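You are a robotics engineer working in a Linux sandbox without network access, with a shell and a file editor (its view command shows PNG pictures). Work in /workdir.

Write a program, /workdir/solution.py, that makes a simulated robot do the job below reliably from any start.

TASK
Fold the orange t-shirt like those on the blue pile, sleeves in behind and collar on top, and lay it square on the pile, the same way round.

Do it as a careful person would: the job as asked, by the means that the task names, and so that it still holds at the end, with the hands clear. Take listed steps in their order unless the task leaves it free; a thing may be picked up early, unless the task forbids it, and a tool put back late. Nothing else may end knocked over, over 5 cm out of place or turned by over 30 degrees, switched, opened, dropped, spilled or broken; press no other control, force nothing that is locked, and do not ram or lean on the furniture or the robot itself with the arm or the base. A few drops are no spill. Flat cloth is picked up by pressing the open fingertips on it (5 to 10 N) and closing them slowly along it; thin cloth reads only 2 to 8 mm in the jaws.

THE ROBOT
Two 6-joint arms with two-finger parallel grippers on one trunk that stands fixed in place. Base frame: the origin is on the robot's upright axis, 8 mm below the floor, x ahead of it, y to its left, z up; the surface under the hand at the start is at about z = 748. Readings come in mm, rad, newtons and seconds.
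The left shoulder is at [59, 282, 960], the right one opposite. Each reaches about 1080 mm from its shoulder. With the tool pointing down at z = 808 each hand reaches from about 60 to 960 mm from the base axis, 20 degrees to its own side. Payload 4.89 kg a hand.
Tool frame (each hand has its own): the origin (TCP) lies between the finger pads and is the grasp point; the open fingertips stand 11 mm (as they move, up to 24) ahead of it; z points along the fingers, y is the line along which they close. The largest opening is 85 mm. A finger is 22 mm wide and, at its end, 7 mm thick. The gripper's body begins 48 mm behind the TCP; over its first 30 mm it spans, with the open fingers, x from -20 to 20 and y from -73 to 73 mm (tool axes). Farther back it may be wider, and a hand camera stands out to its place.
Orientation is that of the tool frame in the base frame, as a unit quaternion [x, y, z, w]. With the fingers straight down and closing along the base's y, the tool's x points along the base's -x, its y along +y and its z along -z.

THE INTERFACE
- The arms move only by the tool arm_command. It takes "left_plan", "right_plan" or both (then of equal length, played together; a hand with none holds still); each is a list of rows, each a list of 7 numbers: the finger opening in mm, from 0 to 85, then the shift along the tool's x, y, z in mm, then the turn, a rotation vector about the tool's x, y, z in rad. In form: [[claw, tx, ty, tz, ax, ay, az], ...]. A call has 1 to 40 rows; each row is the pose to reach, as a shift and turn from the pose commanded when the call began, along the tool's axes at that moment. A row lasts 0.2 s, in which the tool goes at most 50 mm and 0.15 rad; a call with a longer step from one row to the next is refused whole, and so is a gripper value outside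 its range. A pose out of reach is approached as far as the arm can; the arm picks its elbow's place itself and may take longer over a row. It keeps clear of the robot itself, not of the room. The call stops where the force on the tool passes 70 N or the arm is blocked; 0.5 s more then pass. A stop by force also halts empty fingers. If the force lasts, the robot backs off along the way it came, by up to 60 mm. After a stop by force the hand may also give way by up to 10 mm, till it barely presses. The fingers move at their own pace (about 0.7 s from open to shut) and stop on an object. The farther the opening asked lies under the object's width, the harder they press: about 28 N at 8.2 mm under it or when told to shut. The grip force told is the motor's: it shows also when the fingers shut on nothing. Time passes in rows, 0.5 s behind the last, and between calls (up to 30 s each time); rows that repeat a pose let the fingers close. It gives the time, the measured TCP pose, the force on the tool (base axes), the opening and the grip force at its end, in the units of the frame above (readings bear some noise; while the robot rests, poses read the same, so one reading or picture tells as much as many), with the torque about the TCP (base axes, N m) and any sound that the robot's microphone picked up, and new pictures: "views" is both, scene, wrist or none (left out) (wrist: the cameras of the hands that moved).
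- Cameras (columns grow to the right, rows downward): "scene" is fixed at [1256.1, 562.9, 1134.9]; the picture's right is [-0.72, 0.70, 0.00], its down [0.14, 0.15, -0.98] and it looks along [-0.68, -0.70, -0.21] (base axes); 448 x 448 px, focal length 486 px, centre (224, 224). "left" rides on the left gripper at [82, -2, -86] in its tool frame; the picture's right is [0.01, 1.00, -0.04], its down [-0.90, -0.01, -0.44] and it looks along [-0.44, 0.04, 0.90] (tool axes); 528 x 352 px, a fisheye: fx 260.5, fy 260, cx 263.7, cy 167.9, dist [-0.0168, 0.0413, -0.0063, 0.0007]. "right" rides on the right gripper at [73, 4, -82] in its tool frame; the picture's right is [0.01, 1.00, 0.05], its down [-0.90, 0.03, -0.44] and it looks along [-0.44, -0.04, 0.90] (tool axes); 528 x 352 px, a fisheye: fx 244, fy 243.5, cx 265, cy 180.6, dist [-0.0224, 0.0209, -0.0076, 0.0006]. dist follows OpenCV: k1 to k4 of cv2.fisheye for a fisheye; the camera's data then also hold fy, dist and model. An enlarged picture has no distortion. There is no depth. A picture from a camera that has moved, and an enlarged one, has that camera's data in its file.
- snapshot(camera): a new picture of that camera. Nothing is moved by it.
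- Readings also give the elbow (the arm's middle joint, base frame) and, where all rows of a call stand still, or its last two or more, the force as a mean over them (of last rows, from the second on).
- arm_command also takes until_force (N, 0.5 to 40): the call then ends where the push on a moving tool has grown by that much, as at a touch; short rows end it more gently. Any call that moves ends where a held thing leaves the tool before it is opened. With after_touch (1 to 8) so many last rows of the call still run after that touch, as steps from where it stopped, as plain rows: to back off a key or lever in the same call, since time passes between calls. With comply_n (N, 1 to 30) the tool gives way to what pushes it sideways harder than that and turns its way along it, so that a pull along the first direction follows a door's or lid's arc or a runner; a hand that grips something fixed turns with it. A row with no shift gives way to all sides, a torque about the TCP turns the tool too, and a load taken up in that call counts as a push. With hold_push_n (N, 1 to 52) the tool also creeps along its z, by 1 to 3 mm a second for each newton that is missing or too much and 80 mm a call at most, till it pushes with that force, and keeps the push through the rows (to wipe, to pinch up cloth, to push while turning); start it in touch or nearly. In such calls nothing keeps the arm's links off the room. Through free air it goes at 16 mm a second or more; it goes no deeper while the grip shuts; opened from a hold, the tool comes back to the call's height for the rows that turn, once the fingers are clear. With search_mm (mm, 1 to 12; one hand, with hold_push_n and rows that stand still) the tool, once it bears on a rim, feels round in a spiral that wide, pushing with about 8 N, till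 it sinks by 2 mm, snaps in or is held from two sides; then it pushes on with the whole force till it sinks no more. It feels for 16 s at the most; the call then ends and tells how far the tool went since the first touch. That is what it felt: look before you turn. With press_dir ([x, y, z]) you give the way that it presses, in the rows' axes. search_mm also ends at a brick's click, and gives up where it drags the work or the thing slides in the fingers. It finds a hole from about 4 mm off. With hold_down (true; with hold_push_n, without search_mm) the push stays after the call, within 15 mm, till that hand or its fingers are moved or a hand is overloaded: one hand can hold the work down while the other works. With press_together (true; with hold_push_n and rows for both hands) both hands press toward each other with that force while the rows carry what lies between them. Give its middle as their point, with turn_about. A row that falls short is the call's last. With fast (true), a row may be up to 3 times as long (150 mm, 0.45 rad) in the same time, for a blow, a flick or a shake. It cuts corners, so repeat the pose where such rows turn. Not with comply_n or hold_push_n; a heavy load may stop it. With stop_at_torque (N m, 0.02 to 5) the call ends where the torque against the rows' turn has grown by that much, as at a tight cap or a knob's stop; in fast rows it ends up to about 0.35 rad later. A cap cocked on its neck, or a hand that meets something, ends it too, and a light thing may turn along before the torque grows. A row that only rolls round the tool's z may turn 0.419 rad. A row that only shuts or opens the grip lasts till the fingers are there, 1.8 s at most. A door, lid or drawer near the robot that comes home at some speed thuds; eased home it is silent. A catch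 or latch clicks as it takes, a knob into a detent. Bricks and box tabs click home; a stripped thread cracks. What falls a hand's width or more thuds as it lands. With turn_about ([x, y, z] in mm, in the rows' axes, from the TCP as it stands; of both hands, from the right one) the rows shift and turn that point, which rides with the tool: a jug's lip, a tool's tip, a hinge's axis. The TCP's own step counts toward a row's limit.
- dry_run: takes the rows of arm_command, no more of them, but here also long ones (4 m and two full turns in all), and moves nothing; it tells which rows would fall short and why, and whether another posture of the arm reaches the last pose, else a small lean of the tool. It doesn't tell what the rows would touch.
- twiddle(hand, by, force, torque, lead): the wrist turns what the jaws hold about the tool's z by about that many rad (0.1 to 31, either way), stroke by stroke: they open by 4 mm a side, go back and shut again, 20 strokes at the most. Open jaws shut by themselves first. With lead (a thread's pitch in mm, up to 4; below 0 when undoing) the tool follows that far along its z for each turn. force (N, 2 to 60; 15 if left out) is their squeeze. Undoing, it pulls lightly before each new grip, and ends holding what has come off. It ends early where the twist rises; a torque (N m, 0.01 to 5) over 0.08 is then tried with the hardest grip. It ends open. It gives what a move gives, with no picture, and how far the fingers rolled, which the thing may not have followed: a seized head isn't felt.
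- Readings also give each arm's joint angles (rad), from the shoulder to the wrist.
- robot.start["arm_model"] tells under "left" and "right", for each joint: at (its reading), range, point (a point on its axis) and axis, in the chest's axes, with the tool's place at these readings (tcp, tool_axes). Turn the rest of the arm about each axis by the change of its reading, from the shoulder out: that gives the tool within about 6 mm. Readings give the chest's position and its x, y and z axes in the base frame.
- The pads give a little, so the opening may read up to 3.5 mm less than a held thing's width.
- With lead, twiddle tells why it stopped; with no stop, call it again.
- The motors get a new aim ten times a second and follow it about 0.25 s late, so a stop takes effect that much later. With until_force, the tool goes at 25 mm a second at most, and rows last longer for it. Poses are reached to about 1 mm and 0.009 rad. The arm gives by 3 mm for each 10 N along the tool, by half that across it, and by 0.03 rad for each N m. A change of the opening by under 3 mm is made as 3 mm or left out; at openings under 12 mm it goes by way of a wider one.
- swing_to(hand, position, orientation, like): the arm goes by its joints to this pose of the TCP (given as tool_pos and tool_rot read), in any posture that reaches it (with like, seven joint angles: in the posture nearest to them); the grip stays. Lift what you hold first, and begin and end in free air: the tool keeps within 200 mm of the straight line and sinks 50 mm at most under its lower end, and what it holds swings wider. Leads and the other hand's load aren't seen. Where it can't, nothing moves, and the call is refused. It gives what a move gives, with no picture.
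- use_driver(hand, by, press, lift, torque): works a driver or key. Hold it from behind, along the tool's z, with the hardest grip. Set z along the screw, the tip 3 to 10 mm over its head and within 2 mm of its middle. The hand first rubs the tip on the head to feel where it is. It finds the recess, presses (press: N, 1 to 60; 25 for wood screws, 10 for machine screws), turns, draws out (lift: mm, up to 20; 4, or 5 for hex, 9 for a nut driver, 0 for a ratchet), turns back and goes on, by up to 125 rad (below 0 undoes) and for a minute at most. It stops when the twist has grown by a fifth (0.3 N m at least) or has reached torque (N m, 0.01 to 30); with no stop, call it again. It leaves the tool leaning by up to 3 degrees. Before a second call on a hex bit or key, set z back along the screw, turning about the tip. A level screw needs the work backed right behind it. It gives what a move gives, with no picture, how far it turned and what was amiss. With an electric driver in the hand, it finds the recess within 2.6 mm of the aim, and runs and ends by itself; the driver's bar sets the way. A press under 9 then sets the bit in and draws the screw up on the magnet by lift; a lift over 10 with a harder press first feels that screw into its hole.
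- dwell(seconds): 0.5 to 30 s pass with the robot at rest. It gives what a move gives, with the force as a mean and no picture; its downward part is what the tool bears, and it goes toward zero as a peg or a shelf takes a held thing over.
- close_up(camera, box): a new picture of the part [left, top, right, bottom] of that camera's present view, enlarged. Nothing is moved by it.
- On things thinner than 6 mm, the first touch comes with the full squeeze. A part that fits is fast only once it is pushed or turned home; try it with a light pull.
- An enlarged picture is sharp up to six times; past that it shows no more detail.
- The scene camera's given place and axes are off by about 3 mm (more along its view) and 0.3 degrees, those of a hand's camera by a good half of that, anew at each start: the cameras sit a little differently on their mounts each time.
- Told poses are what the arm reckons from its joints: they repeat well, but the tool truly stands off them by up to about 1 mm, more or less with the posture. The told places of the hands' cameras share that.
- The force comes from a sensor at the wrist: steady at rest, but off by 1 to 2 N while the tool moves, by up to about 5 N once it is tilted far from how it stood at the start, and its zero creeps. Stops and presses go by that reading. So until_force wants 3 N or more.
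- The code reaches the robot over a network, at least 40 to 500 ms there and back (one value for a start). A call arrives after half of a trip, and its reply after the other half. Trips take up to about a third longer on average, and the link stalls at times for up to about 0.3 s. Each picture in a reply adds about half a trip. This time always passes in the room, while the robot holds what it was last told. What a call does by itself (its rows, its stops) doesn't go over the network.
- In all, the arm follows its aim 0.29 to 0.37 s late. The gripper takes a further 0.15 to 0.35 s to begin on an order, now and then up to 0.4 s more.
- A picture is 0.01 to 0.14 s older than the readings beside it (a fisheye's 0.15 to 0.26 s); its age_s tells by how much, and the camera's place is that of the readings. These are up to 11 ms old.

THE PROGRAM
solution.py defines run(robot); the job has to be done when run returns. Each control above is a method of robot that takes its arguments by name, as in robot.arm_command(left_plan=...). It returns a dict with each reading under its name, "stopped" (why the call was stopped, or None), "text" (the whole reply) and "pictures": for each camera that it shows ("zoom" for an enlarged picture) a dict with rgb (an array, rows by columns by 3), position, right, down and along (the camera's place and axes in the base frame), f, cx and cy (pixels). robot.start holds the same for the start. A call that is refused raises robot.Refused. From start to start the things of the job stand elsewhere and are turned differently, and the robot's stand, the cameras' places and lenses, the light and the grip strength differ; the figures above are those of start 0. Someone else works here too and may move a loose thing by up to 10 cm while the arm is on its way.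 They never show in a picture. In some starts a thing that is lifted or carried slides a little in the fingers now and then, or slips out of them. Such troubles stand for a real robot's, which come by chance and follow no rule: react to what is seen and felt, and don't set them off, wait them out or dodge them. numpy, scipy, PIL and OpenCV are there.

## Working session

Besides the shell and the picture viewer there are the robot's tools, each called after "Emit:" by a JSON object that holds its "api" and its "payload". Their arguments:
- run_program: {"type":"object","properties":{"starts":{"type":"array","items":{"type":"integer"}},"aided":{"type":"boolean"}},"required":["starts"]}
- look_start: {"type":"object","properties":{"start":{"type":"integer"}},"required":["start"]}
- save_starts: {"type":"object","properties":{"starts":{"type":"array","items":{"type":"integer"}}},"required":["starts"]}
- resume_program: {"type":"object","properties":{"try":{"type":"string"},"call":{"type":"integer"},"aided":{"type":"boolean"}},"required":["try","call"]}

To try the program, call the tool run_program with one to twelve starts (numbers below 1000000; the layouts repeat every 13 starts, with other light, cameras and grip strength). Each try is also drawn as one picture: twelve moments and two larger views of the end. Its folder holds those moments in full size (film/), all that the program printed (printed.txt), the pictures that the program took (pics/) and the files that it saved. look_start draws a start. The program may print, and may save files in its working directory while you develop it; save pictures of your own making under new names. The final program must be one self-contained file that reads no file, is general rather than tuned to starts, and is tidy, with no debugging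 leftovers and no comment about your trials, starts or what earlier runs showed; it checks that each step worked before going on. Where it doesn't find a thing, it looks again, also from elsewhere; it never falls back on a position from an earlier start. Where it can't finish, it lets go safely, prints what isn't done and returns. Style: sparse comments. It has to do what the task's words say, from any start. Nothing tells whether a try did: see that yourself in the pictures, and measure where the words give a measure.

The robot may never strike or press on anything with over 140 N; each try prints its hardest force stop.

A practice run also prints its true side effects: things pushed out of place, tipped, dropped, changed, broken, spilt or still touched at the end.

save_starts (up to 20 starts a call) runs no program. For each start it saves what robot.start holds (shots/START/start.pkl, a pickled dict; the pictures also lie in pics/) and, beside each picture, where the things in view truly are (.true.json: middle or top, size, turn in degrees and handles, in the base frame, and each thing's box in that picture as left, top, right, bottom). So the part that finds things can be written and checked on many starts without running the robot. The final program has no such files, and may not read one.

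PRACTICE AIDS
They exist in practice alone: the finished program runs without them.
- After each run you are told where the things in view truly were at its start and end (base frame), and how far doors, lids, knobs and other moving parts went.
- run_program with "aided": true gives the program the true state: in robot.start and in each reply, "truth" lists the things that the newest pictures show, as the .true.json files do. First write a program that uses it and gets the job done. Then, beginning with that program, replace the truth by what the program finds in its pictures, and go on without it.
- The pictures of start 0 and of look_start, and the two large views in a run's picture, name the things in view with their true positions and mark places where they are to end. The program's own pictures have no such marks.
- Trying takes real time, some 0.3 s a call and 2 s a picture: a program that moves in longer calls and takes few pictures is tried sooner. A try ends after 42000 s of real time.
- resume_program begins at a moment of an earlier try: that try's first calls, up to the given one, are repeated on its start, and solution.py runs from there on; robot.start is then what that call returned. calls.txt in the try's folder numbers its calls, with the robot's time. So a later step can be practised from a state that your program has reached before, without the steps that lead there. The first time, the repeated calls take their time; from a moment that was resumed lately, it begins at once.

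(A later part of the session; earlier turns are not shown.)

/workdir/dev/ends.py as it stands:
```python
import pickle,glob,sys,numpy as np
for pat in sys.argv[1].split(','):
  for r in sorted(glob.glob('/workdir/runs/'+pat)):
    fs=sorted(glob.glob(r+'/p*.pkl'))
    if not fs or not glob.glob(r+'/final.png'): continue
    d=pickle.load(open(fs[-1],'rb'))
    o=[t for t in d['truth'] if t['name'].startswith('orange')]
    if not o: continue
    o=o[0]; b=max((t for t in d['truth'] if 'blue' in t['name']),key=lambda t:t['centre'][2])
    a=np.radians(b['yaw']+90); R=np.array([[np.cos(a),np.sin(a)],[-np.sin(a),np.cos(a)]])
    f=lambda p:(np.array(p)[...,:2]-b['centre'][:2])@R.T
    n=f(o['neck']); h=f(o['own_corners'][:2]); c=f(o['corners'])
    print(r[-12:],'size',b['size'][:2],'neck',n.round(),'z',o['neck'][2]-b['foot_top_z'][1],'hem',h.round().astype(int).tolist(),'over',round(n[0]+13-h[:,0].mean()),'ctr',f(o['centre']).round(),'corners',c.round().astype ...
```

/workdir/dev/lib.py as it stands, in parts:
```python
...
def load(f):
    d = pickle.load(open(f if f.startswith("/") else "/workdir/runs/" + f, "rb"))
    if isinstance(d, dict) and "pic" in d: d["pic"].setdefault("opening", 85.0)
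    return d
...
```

```bash
cd /workdir; cat src/f_eyes.py src/e_shirt.py
```

```text
class Eyes:
    def __init__(self, robot, arms, bench):
        self.robot, self.arms, self.bench = robot, arms, bench
        self.posts, self.blue = {}, None

    def picture(self, hand, wide=None, points=None):
        """A hand camera's picture or, given its wide one, an enlargement that holds the points."""
        if wide is None:
            pic = self.robot.snapshot(camera=hand)["pictures"][hand]
        else:
            px = project(wide, self.bench.world(points))
            frame = np.array(wide["rgb"].shape[1::-1])
            half = np.clip(np.ptp(px, axis=0).max() / 2 + 10, 30, frame.min() / 2)
            middle = np.clip((px.max(0) + px.min(0)) / 2, half, frame - half)
            box = [int(round(c)) for c in (*(middle - half), *(middle + half))]
            pic = self.robot.close_up(camera=hand, box=box)["pictures"]["zoom"]
        tcp, rot = self.arms.measured(hand)
        return {**pic, "tcp": tcp, "axes": rot.as_matrix(), "opening": self.arms.opening(hand)}

    def post(self, hand, wish, far):
        """The reachable place nearest to the wish from which the camera sees the bench as far as u = far."""
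        shifts = np.array(list(itertools.product(range(-360, 121, 30), range(-300, 301, 50), [0])), float)
        for tip in wish + shifts[np.argsort(norm(shifts))]:
            pitch = 0.0
            for _ in range(4):
                eye = tip[[0, 2]] + turned(np.array([-80.0, 108.0]), pitch)
                pitch = max(0.0, np.arctan2(far - eye[0], eye[1]) - 0.53)
            if self.arms.shape(hand, tip, 0.0, [pitch, 0.0])[1] == 0:
                return Aim(tip, 0.0, 85.0, np.array([pitch, 0.0]))
        raise Setback("there is no place to look from")

    def overview(self, grid):
        pics = [self.picture(h) for h in HANDS]
        return pics, [self.bench.from_above(pic, grid, 0.0) for pic in pics]

    def patches(self, views, sign):
        """The orange (sign 1) or blue (sign -1) patch in each view."""
        grid = self.bench.grid
        top = (grid.points[..., 0] > 8) & (grid.points[..., 0] < 560)
        return [patch(sign * blur(warmth(rgb), 1), seen & top, grid.cell, 0.3 - 0.1 * sign) for rgb, seen in views]

    def common(self, masks):
        both = np.all(masks, 0)
        mask = both if both.sum() * self.bench.grid.cell ** 2 > 8000 else max(masks, key=np.sum)
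        return mask if mask.sum() * self.bench.grid.cell ** 2 > 8000 else None

    def find_bench(self):
        arms, bench, grid = self.arms, self.bench, self.bench.grid
        floor = Grid((250, -700), (1150, 700), 2.5)
        arms.move({h: Aim(xyz(arms.now(h).tip, max(arms.now(h).tip[2], 330.0))) for h in HANDS}, tolerance=40)
        for x, pitch, yaw in ((500, 0.25, 0.0), (440, 0.1, 0.4), (520, 0.4, -0.4)):
            bench.origin, bench.angle = np.array([0.0, 0.0, bench.origin[2]]), 0.0
            arms.move({h: Aim(np.array([x, 160 * SIDE[h], 540.0]), yaw, 85.0, pitch * towards(yaw)) for h in HANDS},
                      tolerance=40)
            pics, views = self.overview(floor)
            edge = find_edge(views, floor)
            if edge is None:
                continue
            bench.origin, bench.angle = xyz(edge[1] * towards(edge[0]), bench.origin[2]), edge[0]
            views = [bench.from_above(pic, grid, 25.0) for pic in pics]
            shirt, pile = (self.common(self.patches(views, sign)) for sign in (1, -1))
            if shirt is not None and pile is not None:
                break
        else:
            raise Setback("the bench with the orange shirt and the blue pile is not to be seen")
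        shift = np.array([0.0, grid.points[shirt][:, 1].mean()])
        bench.origin = bench.world(xyz(shift, 0.0))
        bench.pile = fit_oblong(grid.outline(pile) - shift, 55.0)
        bench.end = bench.pile.middle[1] + 243 * np.sign(bench.pile.middle[1])
        self.posts = {h: self.post(h, np.array([40.0, 150 * SIDE[h], 530.0]), 560) for h in HANDS}
        self.feel_bench(self.scan()[1])
        arms.move(self.posts)
        edge = find_edge(self.overview(grid)[1], grid)
        if edge and abs(edge[1]) < 40:
            bench.origin, bench.angle = bench.world(xyz(edge[1] * towards(edge[0]), 0.0)), bench.angle + edge[0]
        self.look_at_pile()
        self.feel_pile()
        self.look_at_pile()

    def feel(self, hand, spot, high, low):
        arms, yaw = self.arms, self.arms.ahead(hand, spot)
        arms.move({hand: Aim(xyz(spot, high + 90), yaw, 0.0), OTHER[hand]: arms.rest(OTHER[hand])},
                  {hand: Aim(xyz(spot, high))})
        if arms.move({hand: Aim(xyz(spot, low), lean=arms.now(hand).lean)}, step=2.5, tolerance=60, until_force=3.0):
            raise Setback("nothing was felt under the hand")
        height = arms.now(hand).tip[2]
        arms.move({hand: Aim(xyz(spot, high + 110))})
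        return height

    def feel_bench(self, shirt):
        arms, bench, grid = self.arms, self.bench, self.bench.grid
        bare = np.minimum.reduce([bench.room - 20, -grid.depth(shirt), 1.5 * grid.points[..., 0]])
        heights = {}
        for h in HANDS:
            merit = np.minimum(bare, 70) + 0.3 * np.minimum(arms.spare(h, grid.points), 140) - 0.05 * norm(grid.points)
            heights[h] = self.feel(h, grid.points.reshape(-1, 2)[merit.argmax()], 35.0, -50.0)
        mean = np.mean(list(heights.values()))
        bench.origin = bench.origin + mean * UP
        arms.bias = {h: heights[h] - mean for h in HANDS}
        self.posts = {h: self.post(h, np.array([40.0, 150 * SIDE[h], 530.0]), 560) for h in HANDS}

    def pile_hand(self):
        return max(HANDS, key=lambda h: self.arms.spare(h, self.bench.pile.place([90, 0])))

    def feel_pile(self):
        bench = self.bench
        bench.pile = bench.pile._replace(height=self.feel(self.pile_hand(), bench.pile.middle, 110.0, 5.0))

    def scan(self):
        """Looks from both posts, brings the map of the bench up to date and finds the orange patch."""
        bench, grid = self.bench, self.bench.grid
        self.arms.move(self.posts, tolerance=25)
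        pics, views = self.overview(grid)
        oranges, blues = self.patches(views, 1), self.patches(views, -1)
        if self.common(oranges) is None:
            raise Setback("the orange shirt is not to be seen on the bench")
        clear = (grid.depth(np.any(oranges + blues, 0)) < -22) & (grid.points[..., 0] > 14)
        clear &= ndimage.binary_erosion(views[0][1] & views[1][1], iterations=5)
        found = [find_clutter(rgb, clear, grid.cell) for rgb, _ in views]
        bench.clutter = np.where(clear, ndimage.binary_opening(np.all(found, 0), iterations=6), bench.clutter)
        bench.map_obstacles()
        return pics, np.any(oranges, 0)

    def look(self, height=5.0):
        bench = self.bench
        pics, rough = self.scan()
        rim = bench.grid.outline(bench.grid.depth(rough) > -70)
        grid = Grid((-10, rim[:, 1].mean() - 400), (610, rim[:, 1].mean() + 400), 1.0)
        self.robot.dwell(seconds=2.5)  # lets the exposure follow
        return self.silhouette(grid, [bench.from_above(self.picture(h, wide, xyz(rim, 0.0)), grid, height)
                                      for h, wide in zip(HANDS, pics)])

    def glance(self, middle):
        """What the cameras see of the cloth round that place from where the hands are at work."""
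        grid = Grid(middle - 190, middle + 190, 1.0)
        self.robot.dwell(seconds=2.0)
        return self.silhouette(grid, [self.bench.from_above(self.picture(h), grid, 6.0) for h in HANDS])

    @staticmethod
    def silhouette(grid, views):
        depth = 0.0
        for rgb, seen in views:
            mask = cloth_mask(rgb, seen & (grid.points[..., 0] > 6))
            blinded = ~mask & (blur(rgb.min(-1), 2) > 243)
            depth = depth + seen * np.where(blinded, 0.15, 1.0) * np.clip(grid.depth(mask), -30, 30)
        mask = largest(depth > 0)
        if mask.sum() < 8000:
            raise Setback("the orange shirt is not to be seen")
        return Sight(grid, mask, views)

    def view_pile(self, lift):
        pile, hand = self.bench.pile, self.pile_hand()
        self.arms.move({hand: self.post(hand, xyz(pile.middle + [10, 0], 400.0), pile.middle[0] + 230),
                        OTHER[hand]: self.arms.rest(OTHER[hand])})
        grid = Grid(pile.middle - 260, pile.middle + 260, 1.0)
        self.robot.dwell(seconds=1.5)
        return grid, *self.bench.from_above(self.picture(hand), grid, pile.height + lift)

    def look_on_pile(self):
        """The shirt on the pile, and whether the pile has left its place below it."""
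        grid, rgb, seen = self.view_pile(15.0)
        sight = self.silhouette(grid, [(rgb, seen)])
        blue = seen & (blur(warmth(rgb), 2) < self.blue) & (grid.points[..., 0] > 0)
        return sight, largest(blue & (self.bench.pile.inside(grid.points) < -28)).sum() > 1500

    def look_at_pile(self):
        bench = self.bench
        for _ in range(3):
            grid, rgb, seen = self.view_pile(-5.0)
            mask = patch(-blur(warmth(rgb), 1), seen & (grid.points[..., 0] > 0), grid.cell, 0.5)
            if mask.sum() < 8000:
                raise Setback("the blue pile is not to be seen")
            self.blue = np.percentile(blur(warmth(rgb), 2)[mask], 90)
            before, bench.pile = bench.pile, fit_oblong(grid.outline(mask), bench.pile.height)
            bench.map_obstacles()
            if norm(bench.pile.middle - before.middle) < 35:
                break


# ---------------------------------------------------------------- the shirt

# Half the outline of a flat t-shirt: (toward the collar, to the side) from between the collar's tips.
LENGTH, BODY = 438.0, 158.0
PROFILE = np.array([(-13, 0), (-12, 30), (0, 49), (-46, 135), (-112, 235), (-188, 197), (-176, BODY), (-LENGTH, BODY)])
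PATTERN = resample(np.vstack([PROFILE, PROFILE[:0:-1] * [1, -1]]), 3.0)
HEM, WAIST, NECK = PATTERN[:, 0] < 2 - LENGTH, PATTERN[:, 0] < -240, PATTERN[:, 0] > -14
SHOULDERS = (PATTERN[:, 0] > -60) & (abs(PATTERN[:, 1]) > 55)
TRUNK = np.array([(a, b) for a in np.linspace(25 - LENGTH, -65, 12) for b in (-132, -66, 0, 66, 132)])


def normals(loop, reach=3):
    return -left_of(unit(np.roll(loop, -reach, 0) - np.roll(loop, reach, 0)))


def filled(grid, loop):
    corners = np.round((loop - grid.low) / grid.cell)[:, ::-1].astype(np.int32)
    return cv2.fillPoly(np.zeros(grid.shape, np.uint8), [corners], 1) > 0


def cloth_mask(rgb, seen):
    """The orange patch in a raster of 1 mm, with its washed-out highlights."""
    tint = blur(warmth(rgb), 1.2)
    core = patch(tint, seen, 1.0, 0.5)
    away = ndimage.distance_transform_edt(~core)
    bare = seen & (away > 14)
    if not core.any() or not bare.any():
        return core
    usual = np.median(tint[bare & (away < 60)])
    bare &= abs(tint - usual) < 0.12
    red, _, blue = np.moveaxis(blur(rgb, 1.2), -1, 0)
    possible = seen & (away < 120) & (blue < max(blue.max(), 245) - 6)
    washed = possible & (red > 249) & (tint > 1.3 * max(usual, 0) + 0.012)
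    for reach in (70, 45, 25):
        ground = (blur(tint * bare, reach) + 1e-3 * usual) / (blur(bare, reach) + 1e-3)
        bare &= tint < ground + 0.025
    tint = (tint - ground) * possible
    mask = (tint > np.maximum(0.06, 0.45 * ndimage.maximum_filter(tint, 11))) & (away < 40)
    glare = ndimage.binary_erosion(tint > 0.04, iterations=2) & (red > min(np.median(red[core]), 225))
    glare = ndimage.binary_dilation(ndimage.binary_opening(glare & ~core, iterations=3), iterations=2)
    washed = ndimage.binary_opening(washed, iterations=5)
    mask = ndimage.binary_opening(ndimage.binary_closing(mask | core | glare | washed, iterations=4), iterations=2)
    return largest(blur(ndimage.binary_propagation(core, mask=mask), 2) > 0.5)


class Frame(namedtuple("Frame", "origin angle")):
    def own(self, points):
        return turned(points - self.origin, -self.angle)

    def place(self, points):
        return turned(np.asarray(points, float), self.angle) + self.origin


class Sight:
    """The shirt's silhouette on the bench."""

    def __init__(self, grid, mask, views=()):
        self.grid, self.mask, self.views, self.depth = grid, mask, views, grid.depth(mask)
        self.outline = grid.outline(mask)
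        self.normals = normals(self.outline)
        self.cut = self.outline[:, 0] < 11
        self.tree = cKDTree(np.c_[self.outline, 22 * self.normals][~self.cut])
        self.cloth = grid.points[::8, ::8][mask[::8, ::8]]
        self.middle, self.area = self.cloth.mean(0), mask.sum() * grid.cell ** 2

    def inside(self, points):
        return self.grid.sample(self.depth, points)

    def snap(self, point, inset):
        """The nearest place that lies so far inside the outline."""
        ring = self.grid.points[abs(self.depth - min(inset, self.depth.max())) < 0.8]
        return ring[norm(ring - point).argmin()]

    def nearest(self, frame, points, facing):
        """For points of a pattern, how far the like-facing outline is, and where."""
        apart, index = self.tree.query(np.c_[frame.place(points), 22 * turned(facing, frame.angle)])
        return apart, self.tree.data[index, :2]

    def align(self, frame, points, facing):
        for slack in (20, 14, 10, 8, 7, 7):
            apart, seen = self.nearest(frame, points, facing)
            placed, way = frame.place(points), turned(facing, frame.angle)
            pivot = placed.mean(0)
            terms = np.c_[way, (left_of(placed - pivot) * way).sum(1) / 100]
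            weighted = terms.T / (1 + (apart / slack) ** 2) ** 2
            du, dv, turn = np.linalg.solve(weighted @ terms + np.eye(3), weighted @ ((seen - placed) * way).sum(1))
            frame = Frame(pivot + [du, dv] + turned(frame.origin - pivot, turn / 100), wrap(frame.angle + turn / 100))
        return frame

    def fit(self, pattern, leeway=np.pi):
        """Where the pattern shares the most outline with the silhouette, its collar about toward the robot."""
        facing, sheet = normals(pattern), Grid((-700, -500), (300, 500), 5.0)
        beyond = -sheet.depth(filled(sheet, pattern))
        seen, seen_facing = self.outline[~self.cut][::3], self.normals[~self.cut][::3]
        guesses = []
        for angle in np.pi + np.arange(-leeway, leeway, 0.105):
            i, j = np.nonzero(seen_facing @ turned(facing[::3], angle).T > 0.95)
            origins = seen[i] - turned(pattern[::3], angle)[j]
            votes, us, vs = np.histogram2d(*origins.T, bins=[np.arange(c - 700, c + 700, 10) for c in self.middle])
            votes = blur(votes, 1.0)
            for k, m in np.argwhere((votes == ndimage.maximum_filter(votes, 7)) & (votes > 0.7 * votes.max())):
                guesses.append((votes[k, m], us[k] + 5, vs[m] + 5, angle))

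        def merit(frame):
            shared = 3 * np.exp(-(self.nearest(frame, pattern, facing)[0] / 10) ** 2).sum()
            return shared - self.area * np.clip(sheet.sample(beyond, frame.own(self.cloth)) / 20, 0, 1).mean() / 60

        frames = [self.align(Frame(np.array([u, v]), angle), pattern[::2], facing[::2])
                  for _, u, v, angle in sorted(guesses)[-40:]]
        return max(frames, key=merit)

    def match(self, frame, part=slice(None)):
        """The share of that part of the flat shirt's outline which the silhouette follows."""
        points, facing = PATTERN[part], normals(PATTERN)[part]
        return np.mean(self.nearest(self.align(frame, points, facing), points, facing)[0] < 12)

    def extent(self, frame, start, way):
        """How far the cloth reaches along a line in the frame."""
        steps = np.arange(300.0)
        return np.argmax(self.inside(frame.place(np.array(start) + steps[:, None] * np.array(way))) < 0) - 0.5

    def edges(self, frame, stations):
        """How far the cloth reaches to either side of the frame's axis at these places along it."""
        return {side: np.array([self.extent(frame, (a, 0), (0, side)) for a in stations]) for side in (1, -1)}

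    def hem(self, frame):
        """The middle of the hem's edge, in the frame."""
        a = 90 - LENGTH - np.median([self.extent(frame, (90 - LENGTH, b), (-1, 0)) for b in range(-60, 61, 20)])
        edges = self.edges(frame, a + np.array([30, 45, 60]))
        return np.array([a, np.median(edges[1] - edges[-1]) / 2])

    def spine(self, half, sides):
        """The frame that runs from the hem to the collar of a shirt whose sides are folded in to that half width."""
        beyond = np.max([-half + 0 * PATTERN[:, 1], *(side * PATTERN[:, 1] - half for side in sides)], 0)
        frame = self.fit(resample(PATTERN[beyond < 0], 3.0), 1.0)
        top = ~WAIST & (beyond < -8)
        collar = self.align(frame, PATTERN[top], normals(PATTERN)[top]).place([-15, 0])
        hem = self.hem(frame)
        if len(sides) == 1:
            hem[1] = sides[0] * (np.median(self.edges(frame, hem[0] + np.array([30, 60, 90]))[sides[0]]) - half)
        along = unit(collar - frame.place(hem))
        return Frame(collar + 15 * along, bearing(along))

    def neckline(self, frame):
        """How plainly a front neckline shows below the collar: the step in brightness that runs all round it."""
        fan = towards(np.pi + np.linspace(-1.25, 1.25, 36))[:, None] * np.arange(14.0, 70.0)[:, None]
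        points = frame.place(fan + [-30, 0])
        steps = []
        for rgb, _ in self.views:
            light = blur(np.log(self.grid.sample(rgb[..., 1], points) + 10), 1.0)
            rise = (light[:, 4:] - light[:, :-4]) * (self.inside(points) > 5)[:, 4:]
            steps.append(np.percentile(abs(rise).max(1), 30))
        return np.mean(steps)

    def oblong(self, angle):
        """The rectangle round the folded shirt, whose collar points about along the angle."""
        angle += wrap(fit_oblong(self.outline, 0.0).angle - angle, np.pi / 2)
        p = turned(self.outline, -angle)
        return Oblong(turned((p.max(0) + p.min(0)) / 2, angle), angle, np.ptp(p, axis=0), 0.0)

    def flaws(self, pile, change=(0.0, 0.0)):
        """What keeps the folded shirt from being like those on the pile, once its size has changed by that much."""
        packet = self.oblong(pile.angle)
        outline, facing = packet.own(self.outline), turned(self.normals, -packet.angle)
        neck = PATTERN[NECK], normals(PATTERN)[NECK]
        collar = min((self.align(Frame(packet.place([packet.size[0] / 2, b]), packet.angle), *neck) for b in range(-40, 41, 10)),
                     key=lambda frame: self.nearest(frame, *neck)[0].mean())
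        jut = max((outline @ way).max() - np.median((outline @ way)[facing @ way > 0.7]) for way in ((0, 1), (0, -1), (-1, 0)))
        excess = packet.size + change - pile.size
        checks = {"it is too small": excess.min() < -15, "it is too large": excess.max() > 25,
                  "it is not square": self.area < 0.82 * packet.size.prod(), "something sticks out": jut > 15,
                  "its collar is off the middle": abs(packet.own(collar.origin)[1]) > 23}
        return [flaw for flaw, found in checks.items() if found]

    def tips(self):
        """The two ends of the silhouette, the one farther from the bench's edge first."""
        apart = norm(self.outline[:, None] - self.outline)
        ends = self.outline[list(np.unravel_index(apart.argmax(), apart.shape))]
        return ends[np.argsort(-ends[:, 0])]
```

```bash
cd /workdir; cat src/d_see.py | sed -n 95,190p; cat dev/hooks.py; cat lg.sh sp.sh fin.sh
```

```text
        eye, ray = (pic["position"] - pic["tcp"]) @ pic["axes"], ray @ pic["axes"]
        _, y, z = np.moveaxis(eye + ray * (13 - eye[0]) / np.minimum(ray[..., :1], -1e-3), -1, 0)
        seen &= (z > 27 - pic["opening"] / 9) | (abs(y) > pic["opening"] / 2 + 20 + np.maximum(-5 - z, 0))
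        return cv2.remap(pic["rgb"], px[..., 0], px[..., 1], cv2.INTER_LINEAR).astype(np.float32), seen

    def map_obstacles(self):
        grid = self.grid
        labels, count = ndimage.label(self.clutter)
        tall = np.r_[0, np.minimum(np.sqrt(np.bincount(labels.ravel())[1:]) * grid.cell * 0.8, 100)][labels]
        tall[self.pile.inside(grid.points) > -5] = self.pile.height
        self.room = -grid.depth(tall > 0)
        u, v = grid.points[:, 0, 0], grid.points[0, :, 1]
        free = np.where(abs(v) < 130, self.room[(u > 0) & (u < 420)].min(0), -1e3)
        self.lane, self.lane_width = v[free.argmax()], max(2 * free.max(), 300.0)
        for radius in np.unique(RADII):
            disc = cv2.getStructuringElement(cv2.MORPH_ELLIPSE, (int(0.8 * radius) | 1,) * 2)
            self.skyline[radius] = cv2.dilate(tall.astype(np.uint8), disc)

    def intrusion(self, balls, radii):
        """How deep the balls reach into the bench, the things on it, or the space beyond the pile."""
        u, v, z = np.moveaxis(balls, -1, 0)
        floor = np.zeros_like(z)
        if self.skyline:
            floor = np.stack([self.grid.sample(self.skyline[r], balls[..., k, :], 0) for k, r in enumerate(radii)], -1)
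        depth = np.minimum(floor + 10.0 + radii - z, u + radii + 10)
        if self.end:
            aside, before = np.sign(self.end) * (self.end - v), -55 - u
            apart = np.where((aside > 0) & (before > 0), np.hypot(aside, before), np.maximum(aside, before))
            depth = np.maximum(depth, radii - apart)
        return np.maximum(depth.max(-1), 0)


def find_edge(views, grid):
    """The bench's front edge, a long line between warm floor and grey top: its normal's angle and offset."""
    spots, slopes = [], []
    for rgb, seen in views:
        slope = -np.stack(np.gradient(blur(warmth(rgb), 1.5)), -1)
        size, way = norm(slope), unit(slope) * grid.cell
        crest = (size > 0.012) & ndimage.binary_erosion(seen, iterations=6)
        for k in (1, -1):
            crest &= size >= grid.sample(size, grid.points + k * way)
        spots.append(grid.points[crest])
        slopes.append(unit(slope[crest]))
    spots, slopes = np.vstack(spots), np.vstack(slopes)
    best = (0, 0.0, 0.0)
    for angle in np.arange(-1.2, 1.2, 0.01):
        votes, bins = np.histogram(spots[slopes @ towards(angle) > 0.95] @ towards(angle), np.arange(-100, 1100, 4))
        votes = np.convolve(votes, [1, 1, 1], "same")
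        best = max(best, (votes.max(), angle, bins[votes.argmax()] + 2.0))
    votes, angle, offset = best
    if votes * grid.cell < 400:
        return None
    for band in (12, 7):
        line = spots[(abs(spots @ towards(angle) - offset) < band) & (slopes @ towards(angle) > 0.9)]
        angle += wrap(bearing(np.linalg.eigh(np.cov(line.T))[1][:, 0]) - angle, np.pi)
        offset = line.mean(0) @ towards(angle)
    return angle, offset


def find_clutter(rgb, region, cell):
    light = np.log(blur(rgb, 1.2) + 30)
    sharp = np.sqrt(sum(g ** 2 for g in np.gradient(light, axis=(0, 1)))).max(-1)
    mask = ndimage.binary_fill_holes(ndimage.binary_closing((sharp > 0.05) & region, iterations=3))
    labels, _ = ndimage.label(mask)
    return mask & (np.bincount(labels.ravel())[labels] * cell ** 2 > 700)


class Oblong(namedtuple("Oblong", "middle angle size height")):
    """A folded shirt: angle points to its collar, size is (length, width)."""

    def own(self, points):
        return turned(points - self.middle, -self.angle)

    def place(self, points):
        return turned(np.asarray(points, float), self.angle) + self.middle

    def inside(self, points):
        return (self.size / 2 - abs(self.own(points))).min(-1)


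def fit_oblong(outline, height):
    """Squares up on the straight sides; the collar is the end with the notch."""
    sides = unit(np.roll(outline, -6, 0) - np.roll(outline, 6, 0))
    angle = np.angle(np.exp(4j * bearing(sides)).sum()) / 4
    for _ in range(3):
        off = wrap(bearing(sides) - angle, np.pi / 2)
        angle += off[abs(off) < max(0.15, np.median(abs(off)))].mean()

    def notch(a):
        p = turned(outline, -a)
        p = p - (p.max(0) + p.min(0)) / 2
        return p[:, 0].max() - p[(p[:, 0] > 0) & (abs(p[:, 1]) < 20), 0].mean()

    angle = wrap(max(angle + np.arange(4) * np.pi / 2, key=notch))
    p = turned(outline, -angle)
    return Oblong(turned((p.max(0) + p.min(0)) / 2, angle), angle, np.ptp(p, axis=0), height)


# ---- dev hooks
import pickle, time
_T0 = time.time()
_N = [0]; _L = [0]
_pic = Eyes.picture
def _picture(self, hand, wide=None, points=None):
    keep = {}
    class R:
        def __getattr__(s, name):
            def f(**k):
                keep["r"] = getattr(robot, name)(**k)
                return keep["r"]
            return f
    robot, self.robot = self.robot, R()
    try:
        pic = _pic(self, hand, wide, points)
    finally:
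        self.robot = robot
    _N[0] += 1
    tr = keep["r"].get("truth")
    tr = (tr["things"] if isinstance(tr, dict) else tr) if tr else []
    self.truth = next((o for o in tr if o["name"].startswith("orange")), getattr(self, "truth", None))
    pickle.dump({"pic": pic, "truth": tr, "origin": self.bench.origin, "angle": self.bench.angle}, open(f"p{_N[0]:03d}_{hand}{'' if wide is None else '_z'}.pkl", "wb"))
    return pic
Eyes.picture = _picture
_LOG = open("log.txt", "w")
def dbg(*a):
    print(*a, file=_LOG, flush=True)
_send = Arms.send
def _send2(self, rows, options):
    try:
        why = _send(self, rows, options)
        if why and "as much as was asked" not in why: dbg("   SETBACK", why[:120])
        return why
    finally:
        r = self.reply
        if 'out of reach' in r['text']: dbg('   SHORT', [l[:200] for l in r['text'].split('\n') if 'out of reach' in l])
        dbg(f"   t={r['t']} real={time.time()-_T0:.0f} n={len(rows)}", *[f"{h[0]}: {self.now(h).tip.round(1).tolist()} y={self.now(h).yaw:.2f} ln={self.now(h).lean.round(2).tolist()} e={norm(self.sent[h][0]-self.measured(h)[0]):.1f} F={r[h+'_ft_force']} o={r[h+'_opening']}" for h in HANDS],
            [l[:100] for l in r["text"].split("\n") if "sound" in l or "heard" in l] or "")
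Arms.send = _send2
def save_img(name, im):
    cv2.imwrite(name + ".png", np.ascontiguousarray(np.clip(im, 0, 255).astype(np.uint8)[::-1, ::-1, ::-1]))
def save_map(eyes, name="map"):
    b = eyes.bench
    pics, shirt = eyes.scan()
    im = np.mean([b.from_above(p, b.grid, 0.0)[0] * (0.5 + 0.5 * b.from_above(p, b.grid, 0.0)[1][..., None]) for p in pics], 0)
    for m, c in ((shirt, (255, 0, 255)), (b.clutter, (255, 0, 0)), (b.pile.inside(b.grid.points) > 0, (255, 255, 0)), (b.grid.points[..., 0] > 0, (0, 255, 0)), (norm(b.grid.points - b.pile.place([90, 0])) < 12, (255, 255, 0))):
        im[m & ~ndimage.binary_erosion(m)] = c
    save_img(name, im)
def guarded(f):
    def run(robot):
        import traceback
        try:
            f(robot)
        except Exception as e:
            dbg(traceback.format_exc())
            tb = traceback.extract_tb(e.__traceback__)
            print("EXC", type(e).__name__, str(e)[:100], [f"{t.name}:{t.lineno}" for t in tb[1:]])
    return run
_look = Eyes.look
def _look2(self, *a):
    s = _look(self, *a); _L[0] = _N[0]
    tr = getattr(self, "truth", None)
    t = self.bench.local(np.array(tr["own_corners"] + [tr["neck"]], float)) if tr else None
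    pickle.dump({"low": s.grid.low, "mask": s.mask, "n": _N[0], "truth": t, "open": tr and tr["lies_open"], "t": self.arms.reply["t"], "clutter": self.bench.clutter, "lane": self.bench.lane, "top": tr and tr["top_z"] - self.bench.origin[2]}, open(f"look{_N[0]:03d}.pkl", "wb"))
    dbg("LOOK", _N[0], "area", s.area, "open", tr and tr["lies_open"], "top", tr and round(tr["top_z"] - self.bench.origin[2]), "lane", self.bench.lane, None if t is None else t.round().astype(int).tolist())
    return s
Eyes.look = _look2
def save_bench(eyes):
    bench = eyes.bench
    pickle.dump(dict(origin=bench.origin, angle=bench.angle, end=bench.end, clutter=bench.clutter, pile=tuple(bench.pile), posts={h: tuple(a) for h, a in eyes.posts.items()}), open("bench.pkl", "wb"))
    dbg("BENCH", bench.origin.round(1), bench.angle, bench.pile)
def restore(eyes, run):
    d = pickle.load(open(f"/workdir/runs/{run}/bench.pkl", "rb")); b = eyes.bench
    b.origin, b.angle, b.end, b.clutter, b.pile = d["origin"], d["angle"], d["pile"][0][1] - 243, d["clutter"], Oblong(*d["pile"])
    eyes.posts = {h: Aim(*a) for h, a in d["posts"].items()}
    b.map_obstacles(); save_bench(eyes)
def peek(hands, tag, cams=("scene", "right")):
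    for c in cams:
        r = hands.arms.robot.snapshot(camera=c)
        cv2.imwrite(f"k_{int(hands.arms.reply['t']):04d}_{tag}_{c}.png", np.ascontiguousarray(r["pictures"][c]["rgb"][..., ::-1]))
    tr = r.get("truth")
    tr = (tr["things"] if isinstance(tr, dict) else tr) if tr else []
    dbg("PEEK", tag, [(o["name"][:8], hands.bench.local(np.array(o["centre"], float)).round().astype(int).tolist(), o.get("top_z") if o["name"].startswith("or") else "") for o in tr if "shirt" in o["name"]])

def mark(text, *items):
    dbg("MARK", text.strip())
    f = f"mark{_L[0]:03d}.pkl"
    import os
    old = pickle.load(open(f, "rb")) if os.path.exists(f) else ([], "")
    pickle.dump((old[0] + [(np.array(p), c, r) for p, c, r in items], old[1] + text + ("" if text.endswith("\n") else " ")), open(f, "wb"))
def final(job, sight):
    pile = job.bench.pile; p = pile.own(sight.outline); ob = sight.oblong(pile.angle)
    im = sight.views[0][0].copy(); m = pile.inside(sight.grid.points) > 0; im[m & ~ndimage.binary_erosion(m)] = (0, 255, 255)
    first = False
    h = job.eyes.pile_hand(); g = Grid(pile.middle - 160, pile.middle + 160, 0.8); z = job.eyes.picture(h, job.eyes.picture(h), xyz(g.points[::399, ::399].reshape(-1, 2), pile.height))
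    im = job.bench.from_above(z, g, pile.height + 15)[0]; m = pile.inside(g.points) > 0; im[m & ~ndimage.binary_erosion(m)] = (0, 255, 255); tr = getattr(job.eyes, "truth", None)
    save_img("final0" if first else "final", im); peek(job.hands, "end", ("scene",))
    t = f"FINAL far/left {(p.max(0) - pile.size / 2).round()} near/right {(-p.min(0) - pile.size / 2).round()} size {ob.size.round()} turn {np.degrees(wrap(ob.angle - pile.angle)):.0f}"
    t += f" top {tr['top_z'] - job.bench.origin[2] - pile.height:.0f}" if tr else ""
    dbg(t); first or print(t)
_survey = Job.survey
def _survey2(self):
    _survey(self); save_bench(self.eyes)
Job.survey = _survey2
PEEKS = False
_jaws = Hands.jaws
def _jaws2(self, hands, opening):
    if PEEKS and opening > 0: peek(self, "held", tuple(hands))
    _jaws(self, hands, opening)
    if PEEKS and opening > 0: peek(self, "open", tuple(hands))
Hands.jaws = _jaws2
CAP = 1000
_put_down = Hands.put_down
def _put_down2(self):
    _put_down(self)
    if self.arms.reply["t"] > CAP: raise RuntimeError("dev time cap")
Hands.put_down = _put_down2
#!/bin/bash
# lg.sh run [n]  : non-motion log lines, then the last n motion lines
grep -v "^   t=" /workdir/runs/$1/log.txt | grep -v "^  File\|^    \|^Traceback\|^BENCH\|^$" | sed 's/np.float64//g; s/\.0\b//g' | cut -c1-220
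grep "^   t=" /workdir/runs/$1/log.txt | tail -${2:-0} | sed 's/\.0\b//g; s/, /,/g' | cut -c1-220
#!/bin/bash
# sp.sh run t0 t1 : motion lines in a time span
grep "^   t=" /workdir/runs/$1/log.txt | awk -F'[= ]+' "\$3>$2 && \$3<$3" | sed -E 's/real=[0-9]* //; s/ e=[0-9.]*//g; s/, /,/g; s/([0-9]{2,})\.[0-9]\b/\1/g; s/\.0\b//g; s/\b0\././g; s/^ *//'
#!/bin/bash
cd /workdir
cat src/*.py | grep -v '^ *mark(\|^ *final(' > solution.py
python3 -m py_compile solution.py && rm -rf __pycache__ && wc -l solution.py
```

```bash
cd /workdir; python3 dev/ends.py '036_*'; python3 dev/ends.py '037_*'; python3 dev/ends.py '035_*'
```

```text
036_start117 size [189.0, 229.0] neck [96. -6.] z 2.0 hem [[68, 13], [76, -43]] over 37 ctr [-16.   5.] corners [[66, 105], [-116, 82], [-94, -91], [104, -69]] top 35.0 0.27
036_start119 size [189.0, 229.0] neck [89. 12.] z 2.0 hem [[73, 46], [67, 16]] over 32 ctr [-14.  20.] corners [[85, 106], [-104, 93], [-98, -69], [72, -72]] top 45.0 0.26
036_start121 size [189.0, 229.0] neck [104. -10.] z 5.0 hem [[75, 22], [82, -41]] over 39 ctr [-10.   0.] corners [[84, 89], [-106, 86], [-98, -97], [102, -80]] top 36.0 0.27
036_start122 size [189.0, 229.0] neck [107. -12.] z 1.0 hem [[83, 26], [75, -42]] over 41 ctr [-5. -2.] corners [[109, 72], [-94, 88], [-96, -87], [93, -92]] top 36.0 0.26
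036_start123 size [189.0, 229.0] neck [107.   9.] z 2.0 hem [[94, 42], [69, -37]] over 38 ctr [-9. -0.] corners [[95, 97], [-99, 94], [-104, -90], [75, -105]] top 41.0 0.27
036_start124 size [189.0, 229.0] neck [94. -4.] z 2.0 hem [[77, 15], [55, -59]] over 41 ctr [-16.  -4.] corners [[79, 90], [-108, 90], [-107, -92], [87, -96]] top 37.0 0.28
036_start126 size [189.0, 229.0] neck [77.  6.] z 2.0 hem [[65, 14], [47, -20]] over 34 ctr [-21.   5.] corners [[83, 90], [-111, 83], [-108, -84], [80, -84]] top 39.0 0.25
036_start127 size [189.0, 229.0] neck [95. -4.] z 2.0 hem [[74, 79], [75, -19]] over 33 ctr [-11.   2.] corners [[73, 99], [-104, 81], [-98, -81], [77, -79]] top 34.0 0.25
036_start128 size [189.0, 229.0] neck [ 87. -14.] z 1.0 hem [[66, -1], [77, -33]] over 28 ctr [-13.   1.] corners [[81, 93], [-111, 83], [-97, -97], [90, -93]] top 37.0 0.27
036_start129 size [189.0, 229.0] neck [90.  3.] z 5.0 hem [[78, 66], [90, -69]] over 19 ctr [-15.  -3.] corners [[70, 105], [-114, 88], [-96, -106], [90, -86]] top 37.0 0.28
037_start125 size [189.0, 229.0] neck [104. -14.] z 3.0 hem [[72, 14], [71, -29]] over 46 ctr [-8. -4.] corners [[81, 92], [-107, 81], [-96, -93], [102, -91]] top 35.0 0.27
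037_start130 size [189.0, 229.0] neck [98. 13.] z 3.0 hem [[65, 49], [56, -38]] over 51 ctr [-15.  -2.] corners [[96, 83], [-112, 85], [-110, -90], [101, -85]] top 39.0 0.28
037_start131 size [189.0, 229.0] neck [ 98. -27.] z 2.0 hem [[76, 38], [60, -15]] over 43 ctr [-9. -5.] corners [[-103, 84], [-105, -79], [89, -104], [114, 75]] top 44.0 0.28
037_start132 size [189.0, 229.0] neck [96. -3.] z 5.0 hem [[56, 15], [51, -24]] over 55 ctr [-20.   4.] corners [[77, 95], [-125, 83], [-114, -87], [97, -86]] top 37.0 0.27
037_start136 size [189.0, 229.0] neck [92. -2.] z 2.0 hem [[72, 47], [63, -19]] over 37 ctr [-14.   5.] corners [[76, 102], [-110, 84], [-85, -85], [98, -75]] top 40.0 0.26
037_start137 size [189.0, 229.0] neck [96.  8.] z 2.0 hem [[31, 25], [55, -62]] over 66 ctr [-13.   8.] corners [[91, 77], [-109, 87], [-94, -82], [110, -42]] top 41.0 0.26
037_start139 size [189.0, 229.0] neck [105.  -6.] z 3.0 hem [[71, 25], [64, -38]] over 50 ctr [-9.  2.] corners [[92, 104], [-110, 81], [-95, -96], [100, -83]] top 42.0 0.27
037_start140 size [189.0, 229.0] neck [90. 18.] z 2.0 hem [[72, 54], [59, -8]] over 38 ctr [-20.  -3.] corners [[57, 109], [-126, 65], [-100, -97], [102, -65]] top 36.0 0.26
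037_start144 size [189.0, 229.0] neck [83. 10.] z 2.0 hem [[58, 35], [47, 7]] over 44 ctr [-15.  -1.] corners [[89, 88], [-117, 86], [-99, -95], [73, -102]] top 39.0 0.26
035_start104 size [189.0, 229.0] neck [81. 12.] z 2.0 hem [[69, 42], [67, -33]] over 26 ctr [-22.   6.] corners [[71, 107], [-124, 81], [-85, -98], [94, -64]] top 41.0 0.26
035_start105 size [189.0, 229.0] neck [103.  -9.] z 5.0 hem [[61, 27], [59, -38]] over 56 ctr [-16. -12.] corners [[89, 75], [-117, 71], [-110, -92], [106, -90]] top 35.0 0.27
035_start106 size [189.0, 229.0] neck [96. -6.] z 2.0 hem [[78, 1], [68, -41]] over 36 ctr [-15.   0.] corners [[-100, 90], [-113, -78], [80, -86], [104, 65]] top 35.0 0.25
035_start107 size [189.0, 229.0] neck [104.  13.] z 4.0 hem [[68, 18], [67, -46]] over 49 ctr [-13.  -3.] corners [[88, 87], [-119, 77], [-104, -96], [97, -81]] top 35.0 0.28
035_start108 size [189.0, 229.0] neck [103.  -6.] z 6.0 hem [[59, 1], [72, -26]] over 51 ctr [-12.   4.] corners [[79, 95], [-118, 79], [-96, -91], [98, -89]] top 38.0 0.26
035_start109 size [189.0, 229.0] neck [81. -3.] z 1.0 hem [[71, 28], [62, -34]] over 27 ctr [-15.   1.] corners [[88, 89], [-113, 85], [-94, -96], [84, -76]] top 36.0 0.26
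035_start111 size [189.0, 229.0] neck [74. -5.] z 2.0 hem [[70, 46], [59, -32]] over 22 ctr [-21.  -5.] corners [[59, 106], [-124, 72], [-105, -89], [95, -72]] top 36.0 0.26
035_start113 size [189.0, 229.0] neck [111.  -7.] z 2.0 hem [[80, 9], [69, -30]] over 50 ctr [-6.  0.] corners [[101, 77], [-105, 77], [-106, -86], [120, -55]] top 36.0 0.26
035_start114 size [189.0, 229.0] neck [87. -6.] z 2.0 hem [[68, 52], [52, -59]] over 40 ctr [-17.  -3.] corners [[70, 107], [-113, 88], [-102, -100], [91, -96]] top 40.0 0.28
035_start116 size [189.0, 229.0] neck [94.  8.] z 2.0 hem [[68, 44], [71, -25]] over 38 ctr [-15.  -6.] corners [[73, 99], [-123, 74], [-98, -111], [93, -92]] top 36.0 0.28
```

```bash
cd /workdir; cat dev/ends.py; ls runs/037_start140 | grep -v '^p[0-9]\|^look\|^mark'; python3 - <<'E'
import pickle,glob
f=sorted(glob.glob('runs/037_start140/p*.pkl'))[-1]
for o in pickle.load(open(f,'rb'))['truth']:
    if 'shirt' in o['name']: print(o)
E
```

```text
import pickle,glob,sys,numpy as np
for pat in sys.argv[1].split(','):
  for r in sorted(glob.glob('/workdir/runs/'+pat)):
    fs=sorted(glob.glob(r+'/p*.pkl'))
    if not fs or not glob.glob(r+'/final.png'): continue
    d=pickle.load(open(fs[-1],'rb'))
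    o=[t for t in d['truth'] if t['name'].startswith('orange')]
    if not o: continue
    o=o[0]; b=max((t for t in d['truth'] if 'blue' in t['name']),key=lambda t:t['centre'][2])
    a=np.radians(b['yaw']+90); R=np.array([[np.cos(a),np.sin(a)],[-np.sin(a),np.cos(a)]])
    f=lambda p:(np.array(p)[...,:2]-b['centre'][:2])@R.T
    n=f(o['neck']); h=f(o['own_corners'][:2]); c=f(o['corners'])
    print(r[-12:],'size',b['size'][:2],'neck',n.round(),'z',o['neck'][2]-b['foot_top_z'][1],'hem',h.round().astype(int).tolist(),'over',round(n[0]+13-h[:,0].mean()),'ctr',f(o['centre']).round(),'corners',c.round().astype(int).tolist(),'top',o['top_z']-b['foot_top_z'][1], o['lies_open'])
bench.pkl
calls.txt
film
film.png
final.png
k_0319_top_left.png
k_0319_top_right.png
k_0319_top_scene.png
k_0362_packet_scene.png
k_0399_end_scene.png
log.txt
pics
printed.txt
solution.py
{'name': 'orange t-shirt', 'centre': [743.0, -537.0, 804.0], 'corners': [[838.0, -440.0, 799.0], [650.0, -451.0, 815.0], [648.0, -615.0, 800.0], [852.0, -619.0, 806.0]], 'top_z': 826.0, 'own_corners': [[843.0, -496.0, 798.0], [820.0, -555.0, 800.0], [768.0, -503.0, 806.0], [722.0, -548.0, 799.0]], 'lies_open': 0.26, 'neck': [855.0, -535.0, 792.0]}
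{'name': 'folded blue t-shirt', 'centre': [763.0, -537.0, 780.0], 'size': [189.0, 229.0, 21.0], 'yaw': -100.0, 'tilt': 0, 'foot_top_z': [769.0, 790.0]}
{'name': 'folded blue t-shirt', 'centre': [772.0, -547.0, 758.0], 'size': [189.0, 229.0, 21.0], 'yaw': -103.0, 'tilt': 0, 'foot_top_z': [746.0, 771.0]}
```

```bash
cd /workdir; ./lg.sh 037_start134 | cut -c1-170 | awk '!/^PEEK/' | sed 's/lane.*//' | uniq -c | tail -60
```

```text
      1 LOOK 55 area 96920 open 0.63 top 33 
      1 MARK m=0.53 h=0.93 s=0.47 n=0.00 t=-134
      1 MARK hold 1
      1 LOOK 59 area 135143 open 0.89 top 29 
      1 MARK m=0.66 h=1.00 s=1.00 n=0.09 t=-2
      1 MARK side
      1 LOOK 63 area 98071 open 0.64 top 56 
      1 MARK [-16,-15,-14,-12,-13][(72.5)]
      1 MARK bring
      1 LOOK 67 area 98221 open 0.65 top 54 
      1 MARK [-14,-14,-12,-9,-7][(73.5)]
      1 MARK side
      1 LOOK 71 area 67273 open 0.45 top 46 
      1 MARK [-5,-5,-12,-23,-25][(75.5),(93.5)]
      1 MARK half
      1 MARK drift [-20.   1.]
      1 LOOK 77 area 34147 open 0.22 top 57 
      1 MARK [224. 178.] -0.16 0.86
      1 LOOK 82 area 37073 open 0.23 top 61 
      1 MARK []
      1 MARK [238. 176.] -0.15
      1 MARK bring
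      1 LOOK 87 area 37765 open 0.23 top 60 
      1 MARK []
      1 MARK [239. 176.] -0.09
      1 FINAL far/left [16. 27.] near/right [ 4. -2.] size [236. 211.] turn 5 top 41
      1 MARK ['it is too large', 'it is not square', 'its collar is off the middle', 'it is not in line with the pile']
      1 LOOK 95 area 51065 open 0.34 top 55 
      1 MARK m=0.26 h=0.00 s=0.82 n=0.12 t=-97
      1 MARK hold 0
      1 LOOK 99 area 103105 open 0.66 top 34 
      1 MARK m=0.43 h=0.81 s=0.50 n=0.00 t=-112
      1 MARK hold 1
      1 LOOK 103 area 104196 open 0.66 top 33 
      1 MARK m=0.45 h=0.80 s=0.50 n=0.00 t=-116
      1 MARK hold 1
      1 LOOK 107 area 113122 open 0.75 top 41 
      1 MARK m=0.42 h=1.00 s=0.69 n=0.37 t=-11
      1 LOOK 111 area 115141 open 0.76 top 41 
      1 MARK m=0.46 h=1.00 s=0.74 n=0.36 t=-7
      1    SETBACK stopped in row 21 (right hand): the force on the tool passed its limit at 78 N (the readings are from after the stop) (h
      1    SETBACK stopped in row 12 (left hand): the force on the tool passed its limit at 102 N (the readings are from after the stop) (h
      1    SETBACK stopped in row 6 (left hand): the force on the tool passed its limit at 92 N (the readings are from after the stop) (han
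      1    SETBACK stopped in row 5 (left hand): the force on the tool passed its limit at 98 N (the readings are from after the stop) (han
      1    SETBACK stopped in row 5 (left hand): the force on the tool passed its limit at 95 N (the readings are from after the stop) (han
      1    SETBACK stopped in row 4 (left hand): the force on the tool passed its limit at 104 N (the readings are from after the stop) (ha
      1    SETBACK stopped in row 4 (left hand): the force on the tool passed its limit at 97 N (the readings are from after the stop) (han
      1    SETBACK stopped in row 4 (left hand): the force on the tool passed its limit at 108 N (the readings are from after the stop) (ha
      1    SETBACK stopped in row 4 (left hand): the force on the tool passed its limit at 107 N (the readings are from after the stop) (ha
      2    SETBACK stopped in row 4 (left hand): the force on the tool passed its limit at 99 N (the readings are from after the stop) (han
      1    SETBACK stopped in row 4 (left hand): the force on the tool passed its limit at 98 N (the readings are from after the stop) (han
      1    SETBACK stopped in row 4 (left hand): the force on the tool passed its limit at 110 N (the readings are from after the stop) (ha
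      1 LOOK 115 area 115045 open 0.76 top 41 
      1 MARK m=0.46 h=1.00 s=0.74 n=0.36 t=-7
      1    SETBACK a pose is out of reach
      1    SHORT ['left hand out of reach, approached as far as the arm can: row 5 (row 5: the arm would meet the other arm; short by 7 mm and 0.07 rad)', 'right hand out of reac
      1    SETBACK stopped in row 24 (right hand): the force on the tool passed its limit at 93 N (the readings are from after the stop) (h
      1 LOOK 119 area 115354 open 0.75 top 42 
      1 MARK m=0.43 h=1.00 s=0.77 n=0.33 t=-8
      1 RuntimeError: dev time cap
```

```bash
cd /workdir; grep -n "LOOK 107" -A22 runs/037_start134/log.txt | sed -E 's/real=[0-9]* //; s/ e=[0-9.]*//g; s/, /,/g; s/([0-9]{2,})\.[0-9]\b/\1/g; s/\.0\b//g; s/\b0\././g; s/^[0-9]*- *//' | cut -c1-200; head -c 1500 runs/037_start134/printed.txt; python3 dev/looks.py 4 400 '037_start134' 107 119
```

```text
269:LOOK 107 area 113122 open .75 top 41 lane 52 [[470,147,1],[448,-67,8],[104,-28,19],[100,131,1],[74,30,1]]
MARK m=.42 h=1.00 s=.69 n=.37 t=-11
t=918 n=17 l: [125,124,28] y=.21 ln=[0,0] F=[.1,-.7,1] o=26 r: [412,-32,28] y=.71 ln=[.18,.16] F=[.9,-.7,0] o=25 
t=921 n=9 l: [124,124,4.2] y=.21 ln=[-0,0] F=[.3,-.6,2.5] o=26 r: [411,-33,28] y=.71 ln=[.18,.15] F=[.6,-.6,-.1] o=25 
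t=923 n=9 l: [124,124,4.6] y=.21 ln=[-0,0] F=[.3,-.7,1.9] o=26 r: [411,-33,2.6] y=.71 ln=[.18,.15] F=[.3,-1,1.9] o=26 
t=928 n=19 l: [241,221,119] y=-.88 ln=[0,-0] F=[.5,-.2,.2] o=26 r: [231,-105,119] y=-.39 ln=[0,0] F=[0,-1.2,.5] o=25 
t=932 n=12 l: [40,150,529] y=-.00 ln=[.26,-0] F=[.3,-1.1,1] o=85 r: [39,-149,530] y=.00 ln=[.27,-0] F=[-.3,-1,-.1] o=84 
LOOK 111 area 115141 open .76 top 41 lane 52 [[418,-67,1],[220,-152,8],[90,160,19],[232,244,0],[125,213,3]]
MARK m=.46 h=1.00 s=.74 n=.36 t=-7
SETBACK stopped in row 21 (right hand): the force on the tool passed its limit at 78 N (the readings are from after the stop) (h
t=943 n=37 l: [151,35,283] y=.07 ln=[.98,.09] F=[-4.2,2.2,.5] o=28 r: [155,33,293] y=.57 ln=[-.2,-.07] F=[5.8,-6.4,2.3] o=30 
SETBACK stopped in row 12 (left hand): the force on the tool passed its limit at 102 N (the readings are from after the stop) (h
t=946 n=17 l: [100,58,383] y=.02 ln=[.66,-.02] F=[-.7,-5.4,-.9] o=85 r: [104,-22,391] y=.27 ln=[-.17,-.02] F=[5,2.6,-1.1] o=85 
SETBACK stopped in row 6 (left hand): the force on the tool passed its limit at 92 N (the readings are from after the stop) (han
t=948 n=11 l: [80,55,414] y=.01 ln=[.59,0] F=[-.2,-3.5,.6] o=85 r: [85,-28,423] y=.18 ln=[-.12,.02] F=[2.4,-.2,-.7] o=85 
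SETBACK stopped in row 5 (left hand): the force on the tool passed its limit at 98 N (the readings are from after the stop) (han
t=949 n=10 l: [66,52,438] y=-.00 ln=[.54,.02] F=[.1,-4.4,1.1] o=85 r: [71,-31,446] y=.12 ln=[-.1,.03] F=[1.8,.8,0] o=85 
SETBACK stopped in row 5 (left hand): the force on the tool passed its limit at 95 N (the readings are from after the stop) (han
t=951 n=8 l: [55,50,455] y=-.02 ln=[.52,.02] F=[-1.9,-3.3,0] o=85 r: [61,-34,465] y=.08 ln=[-.02,.05] F=[1.7,.5,.9] o=85 
SETBACK stopped in row 4 (left hand): the force on the tool passed its limit at 104 N (the readings are from after the stop) (ha
t=952 n=11 l: [47,49,470] y=-.04 ln=[.48,.01] F=[-.8,-3.1,-.3] o=85 r: [54,-37,480] y=.04 ln=[.03,.05] F=[2.5,.6,.2] o=85 
SETBACK stopped in row 4 (left hand): the force on the tool passed its limit at 97 N (the readings are from after the stop) (han
t=954 n=10 l: [39,48,480] y=-.05 ln=[.45,.01] F=[-.7,-2.1,.8] o=85 r: [47,-38,490] y=.03 ln=[.06,.05] F=[.5,.8,-.5] o=85 
The fold is not neat enough; opening the shirt again.
FINAL far/left [16. 27.] near/right [ 4. -2.] size [236. 211.] turn 5 top 41
The fold is not neat enough; opening the shirt again.
Setback: stopped in row 21 (right hand): the force on the tool passed its limit at 78 N (the readings are from after the stop) (hand on the other arm); the commanded pose is now the measured one
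Setback: stopped in row 12 (left hand): the force on the tool passed its limit at 102 N (the readings are from after the stop) (hand on the other arm); the commanded pose is now the measured one
Setback: stopped in row 6 (left hand): the force on the tool passed its limit at 92 N (the readings are from after the stop) (hand on the other arm); the commanded pose is now the measured one
Setback: stopped in row 5 (left hand): the force on the tool passed its limit at 98 N (the readings are from after the stop) (hand on the other arm); the commanded pose is now the measured one
Setback: stopped in row 5 (left hand): the force on the tool passed its limit at 95 N (the readings are from after the stop) (hand on the other arm); the commanded pose is now the measured one
Setback: stopped in row 4 (left hand): the force on the tool passed its limit at 104 N (the readings are from after the stop) (hand on the other arm); the commanded pose is now the measured one
Setback: stopped in row 4 (left hand): the force on the tool passed its limit at 97 N (the readings are from after the stop) (hand on the other arm); thTraceback (most recent call last):
  File "/workdir/dev/looks.py", line 30, in <module>
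    mont([tile(f, int(sys.argv[2])) for f in fs], "/workdir/pics/m.png", int(sys.argv[1]))
    ~~~~^^^^^^^^^^^^^^^^^^^^^^^^^^^^^^^^^^^^^^^^^^^^^^^^^^^^^^^^^^^^^^^^^^^^^^^^^^^^^^^^^^
  File "/workdir/dev/mont.py", line 7, in mont
    w=max(i.width for i in ims);hh=max(i.height for i in ims)
ValueError: max() iterable argument is empty
```

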